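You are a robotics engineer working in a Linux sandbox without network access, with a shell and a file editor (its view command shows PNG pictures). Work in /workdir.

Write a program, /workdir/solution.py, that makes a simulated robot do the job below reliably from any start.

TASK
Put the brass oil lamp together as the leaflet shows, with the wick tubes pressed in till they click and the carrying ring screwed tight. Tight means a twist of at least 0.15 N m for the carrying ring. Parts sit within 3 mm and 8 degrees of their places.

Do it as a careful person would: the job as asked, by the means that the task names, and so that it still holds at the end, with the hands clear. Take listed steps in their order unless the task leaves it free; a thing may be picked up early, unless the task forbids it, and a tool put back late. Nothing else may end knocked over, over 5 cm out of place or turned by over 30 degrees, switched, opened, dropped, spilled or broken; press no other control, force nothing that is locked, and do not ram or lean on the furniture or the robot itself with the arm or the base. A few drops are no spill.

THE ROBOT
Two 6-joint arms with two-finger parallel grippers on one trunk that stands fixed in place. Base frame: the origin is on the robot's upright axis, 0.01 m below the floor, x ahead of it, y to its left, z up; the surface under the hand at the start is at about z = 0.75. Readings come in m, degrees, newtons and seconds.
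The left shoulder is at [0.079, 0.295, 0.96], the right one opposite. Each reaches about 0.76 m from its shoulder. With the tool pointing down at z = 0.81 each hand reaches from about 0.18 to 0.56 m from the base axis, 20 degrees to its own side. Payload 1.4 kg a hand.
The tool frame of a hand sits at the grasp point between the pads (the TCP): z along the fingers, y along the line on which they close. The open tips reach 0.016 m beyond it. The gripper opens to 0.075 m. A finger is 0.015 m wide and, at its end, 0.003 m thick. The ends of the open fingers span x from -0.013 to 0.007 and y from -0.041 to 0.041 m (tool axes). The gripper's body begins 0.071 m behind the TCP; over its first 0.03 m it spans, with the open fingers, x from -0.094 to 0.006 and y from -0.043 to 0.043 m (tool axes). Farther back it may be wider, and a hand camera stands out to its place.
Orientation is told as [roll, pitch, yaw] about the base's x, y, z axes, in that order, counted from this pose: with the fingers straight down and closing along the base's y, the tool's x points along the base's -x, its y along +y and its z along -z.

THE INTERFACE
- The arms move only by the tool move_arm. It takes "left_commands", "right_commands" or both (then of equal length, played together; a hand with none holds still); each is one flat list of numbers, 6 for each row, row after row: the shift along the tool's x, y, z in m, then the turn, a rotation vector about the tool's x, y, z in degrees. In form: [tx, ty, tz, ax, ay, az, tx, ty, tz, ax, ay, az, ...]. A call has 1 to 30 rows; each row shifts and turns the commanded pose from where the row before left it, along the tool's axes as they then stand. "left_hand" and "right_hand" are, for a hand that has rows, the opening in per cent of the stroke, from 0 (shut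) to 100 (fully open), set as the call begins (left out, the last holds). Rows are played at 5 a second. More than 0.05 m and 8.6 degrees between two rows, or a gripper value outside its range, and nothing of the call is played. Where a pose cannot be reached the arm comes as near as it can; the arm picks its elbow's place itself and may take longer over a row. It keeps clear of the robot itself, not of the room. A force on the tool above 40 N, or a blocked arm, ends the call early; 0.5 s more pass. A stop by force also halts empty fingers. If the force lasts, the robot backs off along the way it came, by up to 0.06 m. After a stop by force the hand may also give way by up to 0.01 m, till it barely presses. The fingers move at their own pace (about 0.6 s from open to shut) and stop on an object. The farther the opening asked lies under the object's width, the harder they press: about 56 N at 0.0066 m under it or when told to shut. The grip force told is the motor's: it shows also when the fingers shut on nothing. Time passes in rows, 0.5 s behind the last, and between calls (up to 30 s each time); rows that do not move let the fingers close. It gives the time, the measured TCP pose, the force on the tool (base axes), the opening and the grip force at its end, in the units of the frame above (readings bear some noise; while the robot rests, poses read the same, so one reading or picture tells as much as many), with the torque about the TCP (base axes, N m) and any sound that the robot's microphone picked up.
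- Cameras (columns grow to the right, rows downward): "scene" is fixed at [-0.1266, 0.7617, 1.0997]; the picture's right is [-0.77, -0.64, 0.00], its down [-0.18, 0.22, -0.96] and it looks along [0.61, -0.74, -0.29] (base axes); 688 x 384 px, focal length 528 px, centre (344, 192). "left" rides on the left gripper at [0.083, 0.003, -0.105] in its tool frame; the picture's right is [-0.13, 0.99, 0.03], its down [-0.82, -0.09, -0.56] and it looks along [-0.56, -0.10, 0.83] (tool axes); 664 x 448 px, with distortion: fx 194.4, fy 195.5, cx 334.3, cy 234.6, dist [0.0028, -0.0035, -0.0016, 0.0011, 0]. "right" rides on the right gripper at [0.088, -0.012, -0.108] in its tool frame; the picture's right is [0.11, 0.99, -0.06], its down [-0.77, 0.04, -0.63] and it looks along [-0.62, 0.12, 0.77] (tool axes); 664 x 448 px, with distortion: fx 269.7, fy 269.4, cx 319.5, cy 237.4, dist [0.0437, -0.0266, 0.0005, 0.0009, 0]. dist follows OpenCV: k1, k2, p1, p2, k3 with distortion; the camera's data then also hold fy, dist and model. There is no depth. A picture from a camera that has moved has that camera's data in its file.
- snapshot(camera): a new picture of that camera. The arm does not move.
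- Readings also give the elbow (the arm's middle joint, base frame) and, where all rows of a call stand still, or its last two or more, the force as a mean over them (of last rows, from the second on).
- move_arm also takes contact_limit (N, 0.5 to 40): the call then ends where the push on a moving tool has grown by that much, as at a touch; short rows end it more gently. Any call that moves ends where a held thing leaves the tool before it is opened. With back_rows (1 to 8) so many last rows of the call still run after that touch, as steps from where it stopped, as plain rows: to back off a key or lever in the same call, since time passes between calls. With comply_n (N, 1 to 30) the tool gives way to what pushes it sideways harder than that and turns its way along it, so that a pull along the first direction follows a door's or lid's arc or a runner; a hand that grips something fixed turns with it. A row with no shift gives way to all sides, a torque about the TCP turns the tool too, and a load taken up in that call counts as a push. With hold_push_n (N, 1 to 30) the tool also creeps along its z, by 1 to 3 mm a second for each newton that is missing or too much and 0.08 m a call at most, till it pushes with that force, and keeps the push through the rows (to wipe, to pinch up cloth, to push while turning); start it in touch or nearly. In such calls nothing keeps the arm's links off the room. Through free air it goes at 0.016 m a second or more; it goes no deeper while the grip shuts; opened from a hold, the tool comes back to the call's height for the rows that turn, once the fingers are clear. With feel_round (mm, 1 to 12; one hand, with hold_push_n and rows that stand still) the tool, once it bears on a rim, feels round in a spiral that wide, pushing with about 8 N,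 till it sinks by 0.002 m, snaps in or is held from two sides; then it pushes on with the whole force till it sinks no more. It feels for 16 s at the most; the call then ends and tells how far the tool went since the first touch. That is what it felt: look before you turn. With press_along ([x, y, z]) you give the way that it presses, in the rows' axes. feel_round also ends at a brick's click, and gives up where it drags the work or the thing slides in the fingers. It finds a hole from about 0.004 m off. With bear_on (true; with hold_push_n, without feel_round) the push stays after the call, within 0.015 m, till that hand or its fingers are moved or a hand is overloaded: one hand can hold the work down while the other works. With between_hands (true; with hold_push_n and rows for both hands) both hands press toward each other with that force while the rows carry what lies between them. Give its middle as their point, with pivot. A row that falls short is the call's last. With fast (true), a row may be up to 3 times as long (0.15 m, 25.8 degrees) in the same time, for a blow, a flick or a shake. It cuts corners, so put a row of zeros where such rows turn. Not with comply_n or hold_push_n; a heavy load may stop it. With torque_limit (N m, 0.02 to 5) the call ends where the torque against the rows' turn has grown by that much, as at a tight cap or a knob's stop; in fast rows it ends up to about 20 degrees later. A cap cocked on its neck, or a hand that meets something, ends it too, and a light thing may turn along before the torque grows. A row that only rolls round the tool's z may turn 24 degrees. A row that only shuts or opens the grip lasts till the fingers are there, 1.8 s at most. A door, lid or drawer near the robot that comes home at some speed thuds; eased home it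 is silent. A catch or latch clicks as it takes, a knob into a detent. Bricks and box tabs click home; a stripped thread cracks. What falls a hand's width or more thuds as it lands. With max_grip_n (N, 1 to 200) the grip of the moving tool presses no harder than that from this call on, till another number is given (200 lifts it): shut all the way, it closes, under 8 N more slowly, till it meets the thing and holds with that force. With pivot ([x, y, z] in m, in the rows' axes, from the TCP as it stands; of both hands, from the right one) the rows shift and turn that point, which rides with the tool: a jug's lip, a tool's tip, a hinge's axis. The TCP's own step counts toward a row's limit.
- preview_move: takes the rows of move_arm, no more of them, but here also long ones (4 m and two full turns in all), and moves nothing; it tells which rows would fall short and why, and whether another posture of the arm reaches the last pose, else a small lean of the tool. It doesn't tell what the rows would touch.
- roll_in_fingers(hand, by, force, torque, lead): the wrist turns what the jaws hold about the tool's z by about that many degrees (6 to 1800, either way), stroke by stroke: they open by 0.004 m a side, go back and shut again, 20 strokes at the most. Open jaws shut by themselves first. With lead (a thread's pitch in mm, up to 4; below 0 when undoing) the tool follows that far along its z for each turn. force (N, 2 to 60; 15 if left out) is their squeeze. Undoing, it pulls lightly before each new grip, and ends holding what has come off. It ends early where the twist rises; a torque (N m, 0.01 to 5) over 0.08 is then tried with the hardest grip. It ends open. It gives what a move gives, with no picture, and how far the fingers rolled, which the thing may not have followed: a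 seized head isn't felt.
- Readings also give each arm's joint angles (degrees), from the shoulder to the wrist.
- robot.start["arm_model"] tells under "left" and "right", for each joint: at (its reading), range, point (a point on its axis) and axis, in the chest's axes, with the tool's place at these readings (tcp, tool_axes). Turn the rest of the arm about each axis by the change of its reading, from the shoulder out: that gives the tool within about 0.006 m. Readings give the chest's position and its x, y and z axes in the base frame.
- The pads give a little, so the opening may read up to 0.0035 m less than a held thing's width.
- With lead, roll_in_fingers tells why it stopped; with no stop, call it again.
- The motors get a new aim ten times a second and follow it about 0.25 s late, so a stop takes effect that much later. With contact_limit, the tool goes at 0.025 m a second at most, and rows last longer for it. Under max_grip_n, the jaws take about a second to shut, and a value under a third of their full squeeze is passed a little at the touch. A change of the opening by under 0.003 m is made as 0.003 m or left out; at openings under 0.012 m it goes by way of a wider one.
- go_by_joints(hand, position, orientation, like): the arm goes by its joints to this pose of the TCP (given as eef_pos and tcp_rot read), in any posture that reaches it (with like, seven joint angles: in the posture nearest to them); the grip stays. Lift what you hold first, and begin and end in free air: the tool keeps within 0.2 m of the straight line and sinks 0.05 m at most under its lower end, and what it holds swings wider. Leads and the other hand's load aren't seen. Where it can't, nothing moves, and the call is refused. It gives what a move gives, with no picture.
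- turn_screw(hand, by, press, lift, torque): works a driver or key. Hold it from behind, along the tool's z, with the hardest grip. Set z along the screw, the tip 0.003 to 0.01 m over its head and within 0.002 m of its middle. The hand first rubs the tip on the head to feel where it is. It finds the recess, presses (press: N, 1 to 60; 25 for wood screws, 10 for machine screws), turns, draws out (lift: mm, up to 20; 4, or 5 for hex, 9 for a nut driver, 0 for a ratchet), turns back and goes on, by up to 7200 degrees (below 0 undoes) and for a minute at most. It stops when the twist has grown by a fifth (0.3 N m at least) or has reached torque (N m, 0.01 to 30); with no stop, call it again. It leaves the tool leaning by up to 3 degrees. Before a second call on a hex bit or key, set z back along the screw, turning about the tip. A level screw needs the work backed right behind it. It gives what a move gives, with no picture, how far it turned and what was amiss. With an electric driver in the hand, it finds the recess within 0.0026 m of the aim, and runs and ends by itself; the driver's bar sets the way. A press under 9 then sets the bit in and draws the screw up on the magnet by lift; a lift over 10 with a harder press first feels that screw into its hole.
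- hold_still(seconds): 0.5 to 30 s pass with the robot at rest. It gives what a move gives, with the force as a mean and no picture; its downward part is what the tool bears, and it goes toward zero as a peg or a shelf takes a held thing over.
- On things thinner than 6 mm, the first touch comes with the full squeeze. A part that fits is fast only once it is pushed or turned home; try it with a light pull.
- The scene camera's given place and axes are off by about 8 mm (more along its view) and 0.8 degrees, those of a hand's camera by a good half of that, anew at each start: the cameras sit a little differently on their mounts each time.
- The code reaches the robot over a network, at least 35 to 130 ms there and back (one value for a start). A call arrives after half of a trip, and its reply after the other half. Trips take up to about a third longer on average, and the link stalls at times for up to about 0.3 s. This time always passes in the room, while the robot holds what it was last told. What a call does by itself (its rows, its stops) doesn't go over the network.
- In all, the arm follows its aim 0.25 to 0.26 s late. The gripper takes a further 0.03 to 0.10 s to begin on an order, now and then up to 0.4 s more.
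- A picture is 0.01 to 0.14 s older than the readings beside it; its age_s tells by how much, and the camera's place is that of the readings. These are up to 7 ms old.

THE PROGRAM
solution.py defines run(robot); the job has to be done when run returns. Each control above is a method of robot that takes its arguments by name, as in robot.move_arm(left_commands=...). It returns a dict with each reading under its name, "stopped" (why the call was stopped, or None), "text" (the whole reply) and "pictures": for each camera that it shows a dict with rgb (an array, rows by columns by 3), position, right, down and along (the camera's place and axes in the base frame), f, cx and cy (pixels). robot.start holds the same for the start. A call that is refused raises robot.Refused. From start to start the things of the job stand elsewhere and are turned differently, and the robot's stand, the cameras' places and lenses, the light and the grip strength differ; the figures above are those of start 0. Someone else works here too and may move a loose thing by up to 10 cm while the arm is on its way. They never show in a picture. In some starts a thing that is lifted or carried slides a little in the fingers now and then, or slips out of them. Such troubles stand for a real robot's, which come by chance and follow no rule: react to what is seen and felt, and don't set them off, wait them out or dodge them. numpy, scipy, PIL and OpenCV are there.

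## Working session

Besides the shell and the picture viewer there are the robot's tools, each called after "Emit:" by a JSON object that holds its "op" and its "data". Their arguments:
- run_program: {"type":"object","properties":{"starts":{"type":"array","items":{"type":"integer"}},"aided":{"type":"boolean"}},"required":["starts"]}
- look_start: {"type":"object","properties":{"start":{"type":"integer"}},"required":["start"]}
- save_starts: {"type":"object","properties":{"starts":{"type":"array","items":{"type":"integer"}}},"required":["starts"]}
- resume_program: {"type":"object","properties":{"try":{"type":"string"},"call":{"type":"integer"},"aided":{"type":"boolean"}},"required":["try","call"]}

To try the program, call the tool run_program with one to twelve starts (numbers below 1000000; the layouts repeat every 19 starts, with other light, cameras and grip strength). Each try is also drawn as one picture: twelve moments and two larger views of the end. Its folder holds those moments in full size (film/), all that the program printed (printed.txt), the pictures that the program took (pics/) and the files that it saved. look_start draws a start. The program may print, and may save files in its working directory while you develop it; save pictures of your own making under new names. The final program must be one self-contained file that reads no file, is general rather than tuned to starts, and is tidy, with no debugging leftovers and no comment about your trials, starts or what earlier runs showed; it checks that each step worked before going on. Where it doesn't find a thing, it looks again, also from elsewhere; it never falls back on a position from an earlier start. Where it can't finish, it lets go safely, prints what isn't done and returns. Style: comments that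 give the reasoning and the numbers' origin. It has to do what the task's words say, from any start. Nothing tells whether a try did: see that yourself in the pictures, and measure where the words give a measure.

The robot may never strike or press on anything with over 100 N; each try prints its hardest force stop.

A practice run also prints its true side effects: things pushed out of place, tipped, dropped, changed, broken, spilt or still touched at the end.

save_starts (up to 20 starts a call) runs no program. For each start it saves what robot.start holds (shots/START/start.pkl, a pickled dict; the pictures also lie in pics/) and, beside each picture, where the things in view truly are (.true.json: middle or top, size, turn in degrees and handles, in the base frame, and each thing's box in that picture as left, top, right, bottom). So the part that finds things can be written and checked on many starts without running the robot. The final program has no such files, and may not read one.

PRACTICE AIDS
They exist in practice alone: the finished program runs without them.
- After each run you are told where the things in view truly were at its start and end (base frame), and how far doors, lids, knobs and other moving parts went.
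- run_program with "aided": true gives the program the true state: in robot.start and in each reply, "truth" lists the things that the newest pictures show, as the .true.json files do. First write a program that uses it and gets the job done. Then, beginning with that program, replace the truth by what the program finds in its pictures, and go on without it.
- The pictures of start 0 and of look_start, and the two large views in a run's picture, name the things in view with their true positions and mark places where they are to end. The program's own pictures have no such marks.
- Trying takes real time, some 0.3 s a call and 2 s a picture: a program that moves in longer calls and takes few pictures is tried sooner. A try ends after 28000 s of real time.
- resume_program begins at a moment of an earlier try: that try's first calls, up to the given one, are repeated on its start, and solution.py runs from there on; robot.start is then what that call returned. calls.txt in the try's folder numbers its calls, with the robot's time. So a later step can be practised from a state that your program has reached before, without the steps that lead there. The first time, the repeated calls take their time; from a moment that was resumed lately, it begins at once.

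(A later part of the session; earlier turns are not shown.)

```bash
cd /workdir && cat src/40_arm.py src/45_space.py src/50_fitting.py
```

```text
# ------------------------------------------------------------------ motion

class Arm(Kinematics):
    """One arm and its hand. Poses are true ones, joint angles are as read.

    A joint is a soft spring with dry friction: it slides only while its aim leads it by
    more than its lag, and sticks otherwise. So joints that are to move get that lead,
    and the others are aimed at where they stand, which leaves them still."""

    STIFFNESS = np.array([80, 80, 80, 10, 10, 10.0])                 # N m / rad
    LAG = np.array([.0075, .005, 0, .011, .0135, .0133])             # rad, unloaded
    LAG_BY_LOAD = np.array([0, .00235, .00325, .006, .010, 0])       # rad / N m
    SAG_BY_LOAD = np.array([0, -.0007, 0, 0, -.014, 0])              # rad / N m
    # Steps finer than a stick-slip jump are made by taps of one row. A tap moves a joint
    # by TAP_GAIN of what it has beyond the lag and TAP_FLOOR.
    TAP_FLOOR = np.array([.010, .016, .012, .011, .007, .006])
    TAP_GAIN = np.array([.4, .75, 1.0, .42, .4, .4])

    def __init__(self, name, rig):
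        super().__init__(name, rig.robot.start)
        self.rig = rig
        self.slack = np.zeros(6)
        self.tap_floor = np.array([self.TAP_FLOOR] * 2)
        self.aim = self.held = None
        self.read(rig.robot.start)

    def read(self, reply):
        self.q = self.read_joints(reply)
        self.opening = reply[self.name + "_opening"]
        self.force = np.array(reply[self.name + "_ft_force"])
        if self.held:
            self.held.T = self.tool @ self.held.in_hand

    @property
    def tool(self):
        return self.true_pose(self.q, self.slack)

    def friction(self, q):
        """The middle of each joint's sticking band (as a lead of the aim), and its half width."""
        torque, load = self.gravity(q), self.held.mass * self.load_per_kg(q) if self.held else 0
        return self.SAG_BY_LOAD * torque - load / self.STIFFNESS, self.LAG + self.LAG_BY_LOAD * np.abs(torque + load)

    def load_per_kg(self, q):
        return -9.81 * self.jacobian(q, apply(self.held.in_hand, self.held.shape.middle))[2]

    def weigh(self, goal):
        """Corrects the held part's mass by how far the joints have sagged from where they were sent."""
        sag = self.load_per_kg(self.q) / self.STIFFNESS
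        self.held.mass += sag @ (self.q - self.joints_for(goal)) / (sag @ sag + (0.003 / (0.3 * self.held.mass)) ** 2)

    def anchor(self):
        """Rows add up and their roundings with them; this sets the aim anew, to where the arm is."""
        aim = self.forward(self.q + self.friction(self.q)[0])
        angles = Rotation.from_matrix(aim[:3, :3] @ DOWN).as_euler("xyz", degrees=True)
        self.rig.call("go_by_joints", hand=self.name, position=aim[:3, 3].tolist(), orientation=angles.tolist())
        self.aim = aim

    def play(self, aims, opening=None, **options):
        """Aims the joints at these angles, one row each."""
        if self.aim is None:
            self.anchor()
        rows = []
        for q in aims:
            start, end = self.aim, self.forward(np.clip(q, self.low + 0.005, self.high - 0.005))
            step = step_between(start, end)
            count = int(max(norm(step[:3]) / 0.049, norm(step[3:]) / rad(8.5))) + 1
            for k in range(count):
                row = inv(self.aim) @ nudged(start, step * (k + 1) / count)
                rows.append(np.r_[row[:3, 3].round(4), deg(rotvec(row[:3, :3])).round(2)])
                self.aim = self.aim @ pose(rows[-1][:3], rot(rad(rows[-1][3:])))
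        if opening is not None:
            options[self.name + "_hand"] = float(np.clip(100 * opening / STROKE, 0, 100))
        for part in np.array_split(rows, -(-len(rows) // 30)):
            reply = self.rig.call("move_arm", **{self.name + "_commands": part.ravel().tolist()}, **options)
            if reply["stopped"] or "out of reach" in reply["text"]:
                self.aim = None
                raise Failed(f"the {self.name} arm was stopped: {reply['stopped'] or 'out of reach'}")
        return reply

    def follow(self, path, rest=1, **options):
        """Takes the joints along a path, one row for each of its points."""
        path = np.vstack([self.q, path])
        moves = np.ptp(path, axis=0) > 0.003   # less than that is under the least jump
        way, aims = np.zeros(6), []
        for before, q in zip(path, path[1:]):
            way = np.where(np.abs(q - before) > 1e-5, np.sign(q - before), way) * moves
            self.slack = np.clip(self.slack + (q - before) * moves / self.errors[3], -1, 1)
            middle, lag = self.friction(q)
            aims.append(np.where(moves, q, self.q) + middle + way * lag)
        return self.play(aims + aims[-1:] * rest, **options)

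    def sweep(self, start, goal):
        """The path that is straight in the joints, in rows of 0.045 m and 8 degrees at most."""
        marks = [self.forward(start + (goal - start) * t) for t in np.linspace(0, 1, 5)]
        steps = np.array([step_between(a, b) for a, b in zip(marks, marks[1:])])
        count = int(4 * max(norm(steps[:, :3], axis=1).max() / 0.045, norm(steps[:, 3:], axis=1).max() / rad(8))) + 1
        shares = np.cumsum(np.r_[0.5, np.ones(count - 1), 0.5, 0.2])
        return start + np.outer(shares / shares[-1], goal - start)

    def line(self, goal, pace=0.012):
        """The joints' path for a straight move at about pace (m a row); None if out of reach."""
        start = self.true_pose(self.q)
        step = step_between(start, goal)
        count = int(max(norm(step[:3]), 0.2 * norm(step[3:])) / pace) + 2
        path = self.joints_for(nudged(start, np.outer(1 - np.linspace(1, 0, count + 1)[1:] ** 1.4, step)))
        return path if self.leeway(path).min() > rad(1) else None

    def glide(self, goal, pace=0.012, **options):
        path = self.line(goal, pace)
        if path is None:
            raise Failed(f"a straight move is out of the {self.name} arm's reach")
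        return self.follow(path, **options)

    def tap(self, steps):
        """Moves joints by a few thousandths of a radian, and learns how hard to tap them."""
        before, way = self.q, np.sign(steps)
        middle, lag = self.friction(before)
        at = (np.int32(way > 0), np.arange(6))
        wide = np.abs(steps) > 0.014
        rest = before + middle + wide * (steps + way * lag)
        extra = np.abs(steps) / self.TAP_GAIN
        self.play([before + middle, np.where(wide, rest, rest + way * (lag + self.tap_floor[at] + extra)), rest])
        moved = (self.q - before) * way
        lesson = np.where(moved < 4e-4, np.minimum(extra, 0.004), 0.35 * (extra - moved / self.TAP_GAIN))
        self.tap_floor[at] = np.clip(self.tap_floor[at] + lesson * np.abs(way) * ~wide,
                                     self.TAP_FLOOR - 0.02, self.TAP_FLOOR + 0.03)
        self.slack = np.clip(self.slack + way * np.maximum(moved, 0) / self.errors[3], -1, 1)

    def trim(self, point, goal, across, along=0.0015, tries=10):
        """Brings a point of the tool to a goal, within a level and an upright tolerance.

        The wrist's joints have the shortest levers and do the level part, the shoulder
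        the upright one. Tells whether it got there."""
        self.tap_floor += 0.5 * (self.TAP_FLOOR - self.tap_floor)   # the lessons hold nearby only
        for attempt in range(tries + 1):
            miss = goal - apply(self.tool, point)
            if norm(miss[:2]) <= across and abs(miss[2]) <= along:
                return True
            J = self.jacobian(self.q + self.errors[0], point)[:3]
            steps = np.zeros(6)
            steps[3:5] = np.linalg.solve(J[:2, 3:5].T @ J[:2, 3:5] + 0.02 ** 2 * np.eye(2), J[:2, 3:5].T @ miss[:2])
            if abs(miss[2] - J[2] @ steps) > 0.8 * along:
                steps[[1, 3, 4]] = np.linalg.solve(J[:, [1, 3, 4]], miss)
            steps[np.abs(steps) * norm(J, axis=0) < 0.5 * min(across, along)] = 0
            if attempt == tries or not steps.any():
                return False
            self.tap(steps * min(1, 0.06 / np.abs(steps).max()))


class Rig:
    """The robot: both arms, their cameras and the microphone."""

    def __init__(self, robot):
        self.robot = robot
        self.arms = [Arm(name, self) for name in ("left", "right")]
        self.landmarks = None
        self.heard = ""

    def call(self, control, **arguments):
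        reply = getattr(self.robot, control)(**arguments)
        for arm in self.arms:
            arm.read(reply)
        self.heard += reply.get("heard") or ""
        return reply

    def other(self, arm):
        return self.arms[arm is self.arms[0]]

    def look(self, arm):
        picture = self.robot.snapshot(camera=arm.name)["pictures"][arm.name]
        view = View(picture, arm, arm.q, arm.slack, arm.opening)
        if self.landmarks:
            other = self.other(arm)
            view.other_hand = hand_solids(other.tool, other.opening) + [(CAMERA, other.tool)]
            self.landmarks.locate(view)
            view.classify()
        return view
# ---------------------------------------------------------------- planning

class Space:
    """The room that one arm has, with its present load, among points and over the table."""

    ROOMY = 0.025   # kept in travel: a moving arm cuts corners by up to 15 mm

    def __init__(self, arm, points, floor, load, other_posture):
        self.arm, self.floor = arm, floor
        self.tree = cKDTree(points, balanced_tree=False)
        self.load = np.zeros((0, 4)) if load is None else np.c_[load, np.full(len(load), MM)]
        other = arm.rig.other(arm)
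        centres, radii = other.balls(other_posture, hand_balls(other.opening))
        shell = unit(np.delete(grid(*[(-1, 0, 1)] * 3), 13, 0))
        self.other = cKDTree((centres[:, None] + radii[:, None, None] * shell).reshape(-1, 3))

    def distance(self, points, limit):
        return np.minimum(self.tree.query(points, distance_upper_bound=limit)[0],
                          self.other.query(points, distance_upper_bound=limit + 0.01)[0] - 0.01)

    def clearance(self, q, opening=None, enough=ROOMY, floor=True):
        """The least gap at each of these postures; gaps over enough are not told apart."""
        hand = np.vstack([hand_balls(self.arm.opening if opening is None else opening), self.load])
        centres, radii = self.arm.balls(q, hand)
        gaps = np.empty(centres.shape[:-1])
        for kind in (radii < 0.008, radii >= 0.008):
            gaps[..., kind] = self.distance(centres[..., kind, :], radii[kind].max() + enough)
        gaps = np.minimum(gaps, centres[..., 2] - self.floor)
        return np.minimum((gaps - radii).min(-1), enough)

    def passable(self, start, goal, opening):
        """Whether a sweep is free. Where an end is tight, the gap has to grow away from it."""
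        count = 2 * len(self.arm.sweep(start, goal)) + 1
        shares = (1 - np.cos(np.linspace(0, np.pi, count))) / 2
        path = start + np.outer(shares, goal - start)
        if self.clearance(path[count // 6::count // 3], opening, 0.002).min() <= 0:
            return False
        gaps, way = self.clearance(path, opening), 0.015 * (count - 5) * shares
        wanted = np.minimum(gaps[0] + 0.12 * way, gaps[-1] + 0.12 * way[::-1])
        return np.all(gaps >= np.minimum(0.8 * self.ROOMY, wanted - 0.2 * np.abs(wanted)))

    def route(self, goal, opening=None):
        """The postures through which to sweep to a goal, by way of raised ones; None if blocked."""
        start = self.arm.q
        lifts = [(0, -a, b, a - b - c, 0, 0) for a, b, c in
                 ((.12, 0, 0), (.25, -.05, 0), (.3, .3, 0), (.4, -.2, .3), (.7, .3, .1), (.7, -.1, .5), (0, -.4, .3))]
        nodes = np.array([start + share * (goal - start) + lift for share in (0, 0.5, 1) for lift in lifts])
        nodes = np.clip(nodes, np.maximum(self.arm.low + 0.03, [-9, -0.6, -9, -9, -9, -9]), self.arm.high - 0.03)
        nodes = np.vstack([start, goal, nodes[self.clearance(nodes, opening) >= 0.8 * self.ROOMY], PARK])
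        lengths = norm((nodes[:, None] - nodes) * JOINT_COST, axis=2) + 0.05
        free = set()
        for _ in range(60):
            total, before = sparse.csgraph.dijkstra(lengths, indices=0, return_predecessors=True)
            if np.isinf(total[1]):
                break
            chain = [1]
            while chain[0]:
                chain.insert(0, before[chain[0]])
            for a, b in zip(chain, chain[1:]):
                if (a, b) not in free and not self.passable(nodes[a], nodes[b], opening):
                    lengths[a, b] = np.inf
                    break
                free.add((a, b))
            else:
                return nodes[chain]
        return None

    def travel(self, goal, opening=None):
        """Goes to a posture, setting the fingers on the way. Tells whether there was a way."""
        stops = self.route(goal, max(self.arm.opening, opening or 0))
        if stops is not None:
            self.arm.anchor()
            self.arm.follow(np.vstack([self.arm.sweep(a, b) for a, b in zip(stops, stops[1:])]), 2, opening=opening)
        return stops is not None
# ---------------------------------------------------------------- fitting
# A thing's pose is the one at which its shape's edges fall on edges in the pictures.

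class Outline:
    """The edges of a thing that a view should show, and the picture's edges near them."""

    STEP = 0.5   # pixels between the samples across an edge
    TONES = np.array([[1 / 3, 1 / 3, 1 / 3], [1, 0, -1], [1, -1, 0]])   # hue counts more than gleam

    def __init__(self, view, thing, solids, reach, focus=None):
        shape, T = thing.shape, thing.T
        eye = apply(inv(T), view.place)
        distance = norm(view.place - (thing.middle if focus is None else focus))
        edges = shape.edges(eye, max(2 * distance / view.focal[0], shape.radius / 40 * (focus is None)))
        near = slice(None) if focus is None else norm(apply(T, edges[0]) - focus, axis=1) < 0.06
        points, along, outward, rim = (values[near] for values in edges)
        probes = points + 0.1 * MM * outward
        hit = shape.first_hit(eye, probes)
        seen = (hit > 1 - 0.5 * MM / distance) & view.inside(view.project(apply(T, points)), 4)
        for solid, U in solids + view.hands:
            if U is not T and seen.any():
                local = inv(U) @ T
                seen[seen] = solid.first_hit(apply(local, eye), apply(local, probes[seen])) > 1 - 1.5 * MM / distance
        self.view, self.points, self.outer = view, apply(T, points[seen]), (np.isinf(hit) & rim)[seen]
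        self.pixels = view.project(self.points)
        slope = np.stack([view.project(self.points + 1e-5 * axis) - self.pixels for axis in np.eye(3)], -1) / 1e-5
        tangent = np.einsum("nia,na->ni", slope, along[seen] @ T[:3, :3].T)
        self.normal = unit(tangent[:, ::-1] * (1, -1))
        across = cross(along[seen], points[seen] - eye)
        across *= np.sign((across * outward[seen]).sum(1))[:, None]
        self.by_shift = np.einsum("ni,nia->na", self.normal, slope)
        flip = np.where((self.by_shift * (across @ T[:3, :3].T)).sum(1) < 0, -1, 1)[:, None]
        self.normal, self.by_shift = self.normal * flip, self.by_shift * flip
        self.find_edges(reach)

    def find_edges(self, reach):
        """Each peak of the change in colour is a candidate: the likelier, the stronger it is
        and, on the outer outline, the more it looks like the end of brass."""
        steps = np.arange(-np.ceil(reach) - 3, np.ceil(reach) + 3.1, self.STEP)
        spots = self.pixels[:, None] + self.normal[:, None] * steps[:, None]
        aside = self.normal[:, None, ::-1] * (0.7, -0.7)
        colour = (sample(self.view.colour, spots + aside) + sample(self.view.colour, spots - aside)) / 2
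        tones, brass = colour[..., :3] @ self.TONES.T, colour[..., 3] / 255
        change = norm(tones[:, 4:-2] - tones[:, 2:-4], axis=2)
        before, here, after = change[:, :-2], change[:, 1:-1], change[:, 2:]
        peak = (here > before) & (here >= after)
        drop = np.clip(brass[:, :-8] - brass[:, 8:], 0, 1)
        merit = peak * here ** 2 / (here ** 2 + 9 ** 2) * np.where(self.outer[:, None], 0.25 + 0.75 * drop, 0.3)
        offsets = steps[4:-4] + self.STEP * peak * (before - after) / (2 * (before + after - 2 * here) - 1e-9)
        best = np.argsort(-merit, 1)[:, :6]
        self.offsets, self.merit = np.take_along_axis(offsets, best, 1), np.take_along_axis(merit, best, 1)
        # Shapes are true to about 0.3 mm.
        width = np.hypot(0.7, 0.3 * MM * norm(self.by_shift, axis=1, keepdims=True))
        self.support = (self.merit * np.exp(-0.5 * (self.offsets / width) ** 2)).max(1)[self.outer]


def freedom(shift=0.0, lift=0.0, tilt=0.0, yaw=0.0, size=0.0):
    """Columns by which a thing may typically be off: three shifts, three turns, and its size."""
    return np.diag([shift, shift, lift, tilt, tilt, yaw, size])


def fit(views, groups, others=(), start=0.004, focus=None):
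    """Moves groups of things to where the views show them.

    A group is a list of things that move as one, and its freedom. start is how far off edges
    may be at first.
    Each view may itself be a little off, which cancels between things that it shows together.
    Returns for each group its outlines, and the covariance of its middle's step."""
    solids = lambda: [(t.body, t.T) for t in dict.fromkeys([*others, *(t for things, _ in groups for t in things)])]
    first = np.cumsum([2 * len(views)] + [play.shape[1] for _, play in groups])
    state, middles = np.zeros(first[-1]), [things[0].middle if focus is None else focus for things, _ in groups]
    ranges = np.array([norm(view.place - middles[0]) for view in views])
    zoom = np.array([view.focal[0] for view in views]) / ranges
    wobble = zoom * np.hypot(0.5 * MM, 0.002 * ranges)
    for share in (1, 0.5, 0.2, 0):
        outlines, rows = [[] for _ in groups], []
        for (g, (things, play)), (v, view) in itertools.product(enumerate(groups), enumerate(views)):
            slack = 0.6 * max(1, start * zoom[v] / 0.6) ** share
            view = view.panned(state[2 * v:2 * v + 2] * wobble[v])
            for thing in things:
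                outline = Outline(view, thing, solids(), 2 * slack, focus)
                A = np.zeros((len(outline.points), len(state)))
                A[:, 2 * v:2 * v + 2] = outline.normal * wobble[v]
                lever, pull = outline.points - middles[g], outline.by_shift
                A[:, first[g]:first[g + 1]] = np.c_[pull, cross(lever, pull), (lever * pull).sum(1)] @ play
                outlines[g].append(outline)
                rows.append((A, outline.offsets, outline.merit, np.full((len(A), 1), slack)))
        A, offsets, merit, slack = (np.vstack(column) for column in zip(*rows))
        change = np.zeros(len(state))
        for tighter in (1, 0.85, 0.7, 0.6, 0.5, 0.5):
            width = np.maximum(0.6, slack * tighter)
            miss = offsets - (A @ change)[:, None]
            weight = merit * np.exp(-0.5 * (miss / width) ** 2)
            # Neighbouring samples share their faults, so each counts for a quarter.
            weight /= (0.15 + weight.sum(1, keepdims=True)) * 4 * width ** 2
            hessian = A.T * weight.sum(1) @ A + np.eye(len(state))
            change += np.linalg.solve(hessian, A.T @ (weight * miss).sum(1) - state - change)
        state += change
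        for g, (things, play) in enumerate(groups):
            step = play @ change[first[g]:first[g + 1]]
            for thing in things:
                T = turned(thing.T, step[3:6], middles[g])
                thing.T = shifted(T, step[:3] + step[6] * (T[:3, 3] - middles[g]))
                thing.scale = round(thing.scale + step[6], 3)
            middles[g] = middles[g] + step[:3]
    doubt = np.linalg.inv(hessian)
    return [(found, play @ doubt[a:b, a:b] @ play.T)
            for found, (_, play), a, b in zip(outlines, groups, first, first[1:])]
```

```bash
cd /workdir && cat src/53_table.py src/55_search.py
```

```text
# ------------------------------------------------------------------- table

def learn_table_colours(views):
    """Each camera's colour of the table, which fills most of the space before the robot."""
    spots = grid(np.arange(0.36, 0.56, 0.01), np.arange(-0.45, 0.45, 0.01), [0.75])
    for arm in dict.fromkeys(view.arm for view in views):
        colours = []
        for view in (v for v in views if v.arm is arm):
            pixels = view.project(spots)
            pixels = pixels[view.inside(pixels) & (sample(np.uint8(view.own_hand(6)), pixels) == 0)]
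            colours.append(sample(view.rgb, pixels))
        arm.table_colour = np.median(np.vstack(colours), 0)
    for view in views:
        view.classify()


class Table:
    """The table top, and how high anything other than the lamp's parts stands on it."""

    CELL = 0.005
    XS, YS = np.arange(0.1, 0.95, CELL), np.arange(-0.85, 0.85, CELL)   # as far as the arms reach
    TALL = 0.1

    def __init__(self, views):
        self.views = views
        self.masks = [np.dstack([v.bare, np.uint8(~v.own_hand(6))]) for v in views]
        self.spots = grid(self.XS, self.YS)
        # At the top's height the views agree best on where its edges are (things on it add 5 mm).
        heights = np.arange(0.71, 0.781, 0.005)
        votes = [self.votes(np.c_[self.spots[::7], np.full(len(self.spots[::7]), z)]) for z in heights]
        self.z = heights[np.argmin([np.sum(bare * (seen - bare) / (seen + 1)) for bare, seen in votes])] - 0.005
        self.carve([])

    def votes(self, points):
        """How many views show bare table at each point, and how many show the point at all."""
        bare, seen = np.zeros((2, len(points)))
        for view, mask in zip(self.views, self.masks):
            pixels = view.project(points)
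            inside = view.inside(pixels)
            value, free = sample(mask, pixels[inside]).T
            bare[inside] += free * value / 255
            seen[inside] += free
        return bare, seen

    def carve(self, parts):
        """A spot is taken up from the table to the height at which the table shows behind it."""
        heights, taken = np.zeros(len(self.spots)), np.arange(len(self.spots))
        for height in np.arange(0.002, self.TALL + 0.004, 0.004):
            bare, seen = self.votes(np.c_[self.spots[taken], np.full(len(taken), self.z + height)])
            taken = taken[bare < 0.6 + 0.1 * seen]
            heights[taken] = height + 0.002
        heights = heights.reshape(len(self.XS), -1)
        labels, _ = ndimage.label(ndimage.binary_opening(heights == 0, iterations=3))
        bare = np.argwhere(labels == np.argmax(np.bincount(labels[labels > 0])))
        corners = cv2.boxPoints(cv2.minAreaRect(np.float32(bare[:, ::-1])))
        top = cv2.fillConvexPoly(np.zeros(heights.shape, np.uint8), np.int32(corners.round()), 1)
        top = ndimage.binary_erosion(top, iterations=1)
        tall = ndimage.binary_opening(heights >= self.TALL, iterations=3) | ~top
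        self.margin = ndimage.distance_transform_edt(~tall) * self.CELL
        # The only tall thing on the table is the leaflet, which leans back by 30 degrees.
        heights[tall] = np.minimum(0.28, 0.02 + 2 * ndimage.distance_transform_edt(tall) * self.CELL)[tall]
        # Beyond the far and side edges there may be walls; between table and robot there is air.
        near = np.vstack([corners, [(self.cell((0, y))[1], 0) for y in (-0.6, 0.6)]])
        room = cv2.fillConvexPoly(np.zeros(heights.shape, np.uint8), cv2.convexHull(np.int32(near)), 1)
        heights[~top] = np.where(ndimage.binary_dilation(room, iterations=2), 0, 0.2)[~top]
        heights[top & ~tall & ~ndimage.binary_erosion(top, iterations=4)] = 0   # the edge's own blur
        # Wide, flat holders come out too high. None is over 50 mm, nor beside a part much over its base.
        heights[~tall] = np.minimum(heights, 0.05)[~tall]
        for part in parts:
            gap = cKDTree(part.surface[:, :2]).query(self.spots, distance_upper_bound=0.05)[0].reshape(tall.shape)
            if part.lowest > self.z + 0.005:
                heights[(gap < 0.05) & ~tall & (heights > 0.022)] = 0.022
            heights[(gap < 0.009) & ~tall] = 0
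        self.heights = heights
        lowest = ndimage.minimum_filter(heights, 3).ravel()
        levels = [np.c_[self.spots, np.full(len(lowest), h)][(lowest < h) & (h < heights.ravel())]
                  for h in np.arange(0.005, 0.28, 0.006)]
        self.points = np.vstack(levels + [np.c_[self.spots, heights.ravel()][heights.ravel() > 0]]) + self.z * Z

    def specks(self):
        """The places of small things that stand by themselves."""
        labels, _ = ndimage.label(ndimage.binary_dilation(self.heights > 0))
        spots = [self.spots[(labels == label).ravel() & (self.heights > 0.005).ravel()] for label in range(1, labels.max() + 1)]
        return [np.r_[s.mean(0), self.z + 0.008] for s in spots if 3 <= len(s) <= 80 and self.margin[self.cell(s)].min() > 0.01]

    def cell(self, points):
        cells = np.round((np.asarray(points)[..., :2] - (self.XS[0], self.YS[0])) / self.CELL)
        return tuple(np.moveaxis(np.int32(np.clip(cells, 0, (len(self.XS) - 1, len(self.YS) - 1))), -1, 0))

    def holds(self, points):
        return self.margin[self.cell(points)] > 0
# ----------------------------------------------------------------- finding

# Large parts are looked for first, since a small part's shape would fit into their brass too.
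PARTS = ["foot", "dish", "font", "arm", "shield", "shield", "baluster", "lid", "ring", "ball"] + ["cap", "tube"] * 4
PERCHED = ("shield", "ring", "cap", "tube")   # these may be on a holder or in the dish
BRASS_UP_TO = {"foot": 0.027, "tube": 0.027}  # above are the steel rod and the wick
FOLD = {"font": 4, "arm": 2, "ring": 2, "shield": 2}   # the other parts are round
# The tilts from upright (degrees, about its x axis) at which a part can rest.
RESTS = {"baluster": (0, 88, 102, 180), "ball": (0, 90), "tube": (90, 0), "cap": (0, 90), "lid": (0, 135, 180),
         "dish": (0, 172), "font": (0, 180), "arm": (0, 85), "ring": (0, 95), "shield": (0, 94)}


def resting_poses(kind, scale, odd):
    """The ways in which a part can lie, about its middle; only the usual ones unless odd."""
    shape, poses = shape_of(kind, scale), []
    for tilt in RESTS.get(kind, (0,))[:None if odd or kind == "cap" else 1]:
        fold = FOLD.get(kind, np.inf) if tilt % 180 == 0 else 1
        count = max(1, int(np.ceil(2 * np.pi * shape.radius / 0.007 / fold)))
        poses += list(spin(Z, compass(count) / fold) @ spin(X, rad(tilt)) @ pose(-shape.middle))
    return np.array(poses)


class Evidence:
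    """For each small cell of a box, whether the views show brass there that no known thing
    accounts for (up to 1), or show that there is none (down to -1)."""

    CELL = 0.0025

    def __init__(self, views, low, high, allowed):
        self.views, self.low = views, np.asarray(low)
        self.size = 4 * np.int32(np.ceil((high - self.low) / (4 * self.CELL)))
        self.brass = [np.dstack([v.colour[..., 3], np.uint8(~v.own_hand(2))]) for v in views]
        coarse = grid(*[np.arange(0, n, 4) for n in self.size])
        coarse = coarse[allowed(self.place(coarse + 1.5))]
        grown = [np.dstack([cv2.dilate(b[..., 0], np.ones((2 * int(0.007 * self.zoom(v)) + 1,) * 2)), b[..., 1]])
                 for v, b in zip(views, self.brass)]
        coarse = coarse[self.absence(self.place(coarse + 1.5), grown) < 0.3]
        self.cells = np.int32(coarse[:, None] + grid(*[range(4)] * 3)).reshape(-1, 3)
        self.cells = self.cells[self.absence(self.place(self.cells), self.brass) < 0.6]
        self.value = 1 - 2 * self.absence(self.place(self.cells), self.brass) / 0.6

    def place(self, cells):
        return self.low + (cells + 0.5) * self.CELL

    def zoom(self, view):
        nearest = np.clip(view.place, self.low, self.low + self.size * self.CELL)
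        return view.focal[0] / max(0.12, norm(view.place - nearest))

    def absence(self, points, images):
        """The share of the views that show no brass at each point; nearer ones count more."""
        self.pixels = [np.float32(view.project(points)) for view in self.views]
        weights, brass = np.zeros((2, len(self.views), len(points)), np.float32)
        for k, (view, image, pixels) in enumerate(zip(self.views, images, self.pixels)):
            brass[k], free = sample(image, pixels).T
            weights[k] = free * view.inside(pixels) / (0.02 + ((points - view.place) ** 2).sum(1))
        self.shares = weights / (weights.sum(0) + 1e-9) * brass / 255
        return np.where((weights > 0).sum(0) >= 2, 1 - self.shares.sum(0), 1)

    def explain(self, things):
        """Leaves out the brass that these things account for."""
        left = sum(share * (1 - sample(np.uint8(view.shadow([(t.shape, t.T) for t in things], 1)), pixels))
                   for view, pixels, share in zip(self.views, self.pixels, self.shares))
        self.fresh = np.minimum(self.value, 4 * left - 0.8)
        self.field = np.full(self.size, -1, np.float32)
        self.field[tuple(self.cells.T)] = self.fresh

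    def candidates(self, kind, scale, odd, floor):
        """Poses in which a part is filled by it and not surrounded by it: pairs of merit and thing."""
        shape, found = shape_of(kind, scale), []
        core = shape.layer(-1.5 * MM)
        core, halo = picked(core[core[:, 2] < BRASS_UP_TO.get(kind, 1)], 160), picked(shape.layer(6 * MM), 80)
        key = core[np.argmin(norm(core - core.mean(0), axis=1))]
        seeds = self.cells[self.fresh > -0.2]
        for T in resting_poses(kind, scale, odd):
            inner, outer = (np.int32(np.round((points - key) @ T[:3, :3].T / self.CELL)) for points in (core, halo))
            lowest = self.place(seeds)[:, 2] + ((shape.corners - key) @ T[2, :3]).min() - floor
            places = seeds[(lowest > -0.007) & (lowest < (0.03 if odd or kind in PERCHED else 0.007))]
            for step, kept in ((16, 4000), (4, 1000)):
                places = places[np.argsort(-self.cover(places[:, None] + inner[::step]))[:kept]]
            merit = self.cover(places[:, None] + inner) - 0.5 * self.cover(places[:, None] + outer)
            for _ in range(4 if len(places) else 0):
                best = places[np.argmax(merit)]
                found.append((merit.max(), Thing(kind, shifted(T, self.place(best) - apply(T, key)), scale)))
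                merit[norm(places - best, axis=1) * self.CELL < shape.radius] = -9
        return found

    def densest(self):
        """Where most of the brass that is left lies together; None if there is hardly any."""
        mass = ndimage.uniform_filter(np.maximum(self.field + 0.6, 0), 5)
        log('   densest', round(float(mass.max()), 2))
        return self.place(np.array(np.unravel_index(mass.argmax(), mass.shape))) if mass.max() > 0.1 else None

    def cover(self, cells):
        return self.field.ravel()[np.ravel_multi_index(np.moveaxis(cells, -1, 0), self.size, mode="clip")].mean(-1)


def best_views(views, point, count):
    """The views that show a point largest."""
    def zoom(view):
        free = all(np.isinf(solid.first_hit(apply(inv(T), view.place), apply(inv(T), [point])))
                   for solid, T in view.hands)
        return free * view.inside(view.project(point), 8) * view.focal[0] / norm(view.place - point)
    return sorted(views, key=zoom)[-count:]


def likeness(outlines):
    """How well outlines lie on edges of brass: about 0.8 if they are right, 0.1 by chance."""
    support = np.concatenate([outline.support for outline in outlines])
    return support.sum() / (len(support) + 5)


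def whiteness(views, point):
    """How clearly (0 to 1) a point shows as a wick does: twice as bright as the table, and not yellow."""
    colours = np.array([sample(v.rgb, v.project([point]))[0] / v.arm.table_colour for v in views])
    _, g, b = np.log(colours + 0.05).T
    return np.mean(np.sort(np.clip(np.minimum(b - 0.15, 0.3 - g + b) / 0.2, 0, 1))[len(views) // 3:])


def best_fitting(guesses, views, others, play, start=0.003):
    """Fits each guess, and returns the best likeness with its thing."""
    scores = [likeness(fit(views, [([guess], play)], others, start)[0][0]) for guess in guesses]
    log('    guesses', guesses[0].middle.round(3), ' '.join('%s %.2f' % (g.kind[:1], s) + ('/%.1f' % whiteness(views, g.at(0, 0, 30.5)) if g.kind == 'tube' else '') for g, s in zip(guesses, scores)))
    scores = [score + (0.2 * whiteness(views, guess.at(0, 0, 30.5)) - 0.05 if guess.kind == "tube" else 0)
              for score, guess in zip(scores, guesses)]
    return max(scores), guesses[np.argmax(scores)]


def distinct(guesses):
    """Leaves out the guesses that are turned almost like an earlier one."""
    kept = []
    for guess in guesses:
        if all(norm(guess.T[:3, :3] - other.T[:3, :3]) * guess.shape.radius > 0.014 for other in kept):
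            kept.append(guess)
    return kept


def find_part(views, evidence, kinds, known, scale, floor, odd=False):
    """The best match for one of these kinds in the brass that is left; None if none is good."""
    evidence.explain(known)
    ranked = [pair for kind in kinds for pair in evidence.candidates(kind, scale, odd, floor)]
    guesses = [guess for _, guess in sorted(ranked, key=lambda pair: -pair[0])]
    best, found = 0.2, None
    for _ in range(4):
        if guesses and best < 0.4:
            place, radius = guesses[0].middle, min(guesses[0].shape.radius, 0.03)
            here = [guess for guess in guesses if norm(guess.middle - place) < radius]
            guesses = [guess for guess in guesses if guess not in here]
            here = [guess for kind in kinds for guess in distinct([g for g in here if g.kind == kind])[:4]]
            here += [Thing("tube", turned(g.T, np.pi * Z, g.at(0, 0, 14.5)), scale) for g in here if g.kind == "tube"][:1]
            play = freedom(0.003, 0.003, 0.01, 0.2, 0.03 * (kinds == ["foot"]))
            score, thing = best_fitting(here, best_views(views, place, 6), known, play, 0.005)
            if score > best and not any(norm(thing.middle - other.middle) < 0.011 for other in known):
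                best, found = score, thing
    if found:
        found.score = best
    return found


def search_dish(views, dish, kind, others):
    """Brass in the dish shows by its edges only: tries every way of resting in it; best first."""
    shape = shape_of(kind, dish.scale)
    spots = grid(*[np.arange(-48, 48.1, 2.0)] * 2, [0]) * MM
    spots = spots[np.abs(norm(spots, axis=1) - 0.031) < 0.017]
    slopes = []
    for view in views:
        tones = cv2.GaussianBlur(np.float32(view.rgb), (0, 0), 0.9)
        slope = np.stack([cv2.Sobel(tones, -1, dx, 1 - dx, scale=1 / 8) for dx in (1, 0)], -1)
        slope = np.take_along_axis(slope, norm(slope, axis=3).argmax(2)[..., None, None], 2)[:, :, 0]
        slopes.append(slope / np.hypot(norm(slope, axis=2, keepdims=True), 3) * ~view.own_hand(3)[..., None])
    found = []
    for toward, tilt in [(0, 0), *grid(compass(8), [0.25]), *grid(compass(24), rad([57, 72, 87]))]:
        T = spin(Z, toward) @ spin(X, tilt) @ pose(-shape.middle)
        points = spots[:, None] + apply(T, thinned(shape.surface, 0.004))
        floor = np.interp(norm(points[..., :2], axis=2) / MM / dish.scale, *DISH_FLOOR) * MM * dish.scale
        poses = dish.T @ shifted(T, spots + np.outer((floor - points[..., 2]).max(1), Z))
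        merit = 0
        for view, slope in zip(views, slopes):
            eye = apply(inv(dish.T @ T), view.place)
            points, along, outward, rim = shape.edges(eye, 0.0035)
            rim &= np.isinf(shape.first_hit(eye, points + 0.1 * MM * outward))
            places = apply(poses, points[rim])
            pixels = view.project(places)
            slope_of = view.project(dish.middle + 1e-4 * np.eye(3)) - view.project(dish.middle)
            tangent = unit(along[rim] @ poses[0, :3, :3].T @ slope_of)
            # The dish's own edges run round its middle, and count for little.
            rays = places - view.place
            ground = view.place + rays * (dish.middle - view.place)[2] / rays[..., 2:]
            around = unit(cross(Z, ground - dish.middle) @ slope_of)
            here = sample(slope, pixels)
            strength = np.abs((here[..., ::-1] * (1, -1) * tangent).sum(2)) - np.abs((here * tangent).sum(2))
            merit += (strength * (1 - 0.7 * (tangent * around).sum(2) ** 8)).mean(1) * unit(view.place - dish.middle)[2] ** 2
        for other in others:
            merit[norm(apply(poses, shape.middle) - other.middle, axis=1) < 0.014] = -1
        found.append((merit.max(), Thing(kind, poses[np.argmax(merit)], dish.scale)))
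    return sorted(found, key=lambda pair: -pair[0])
```

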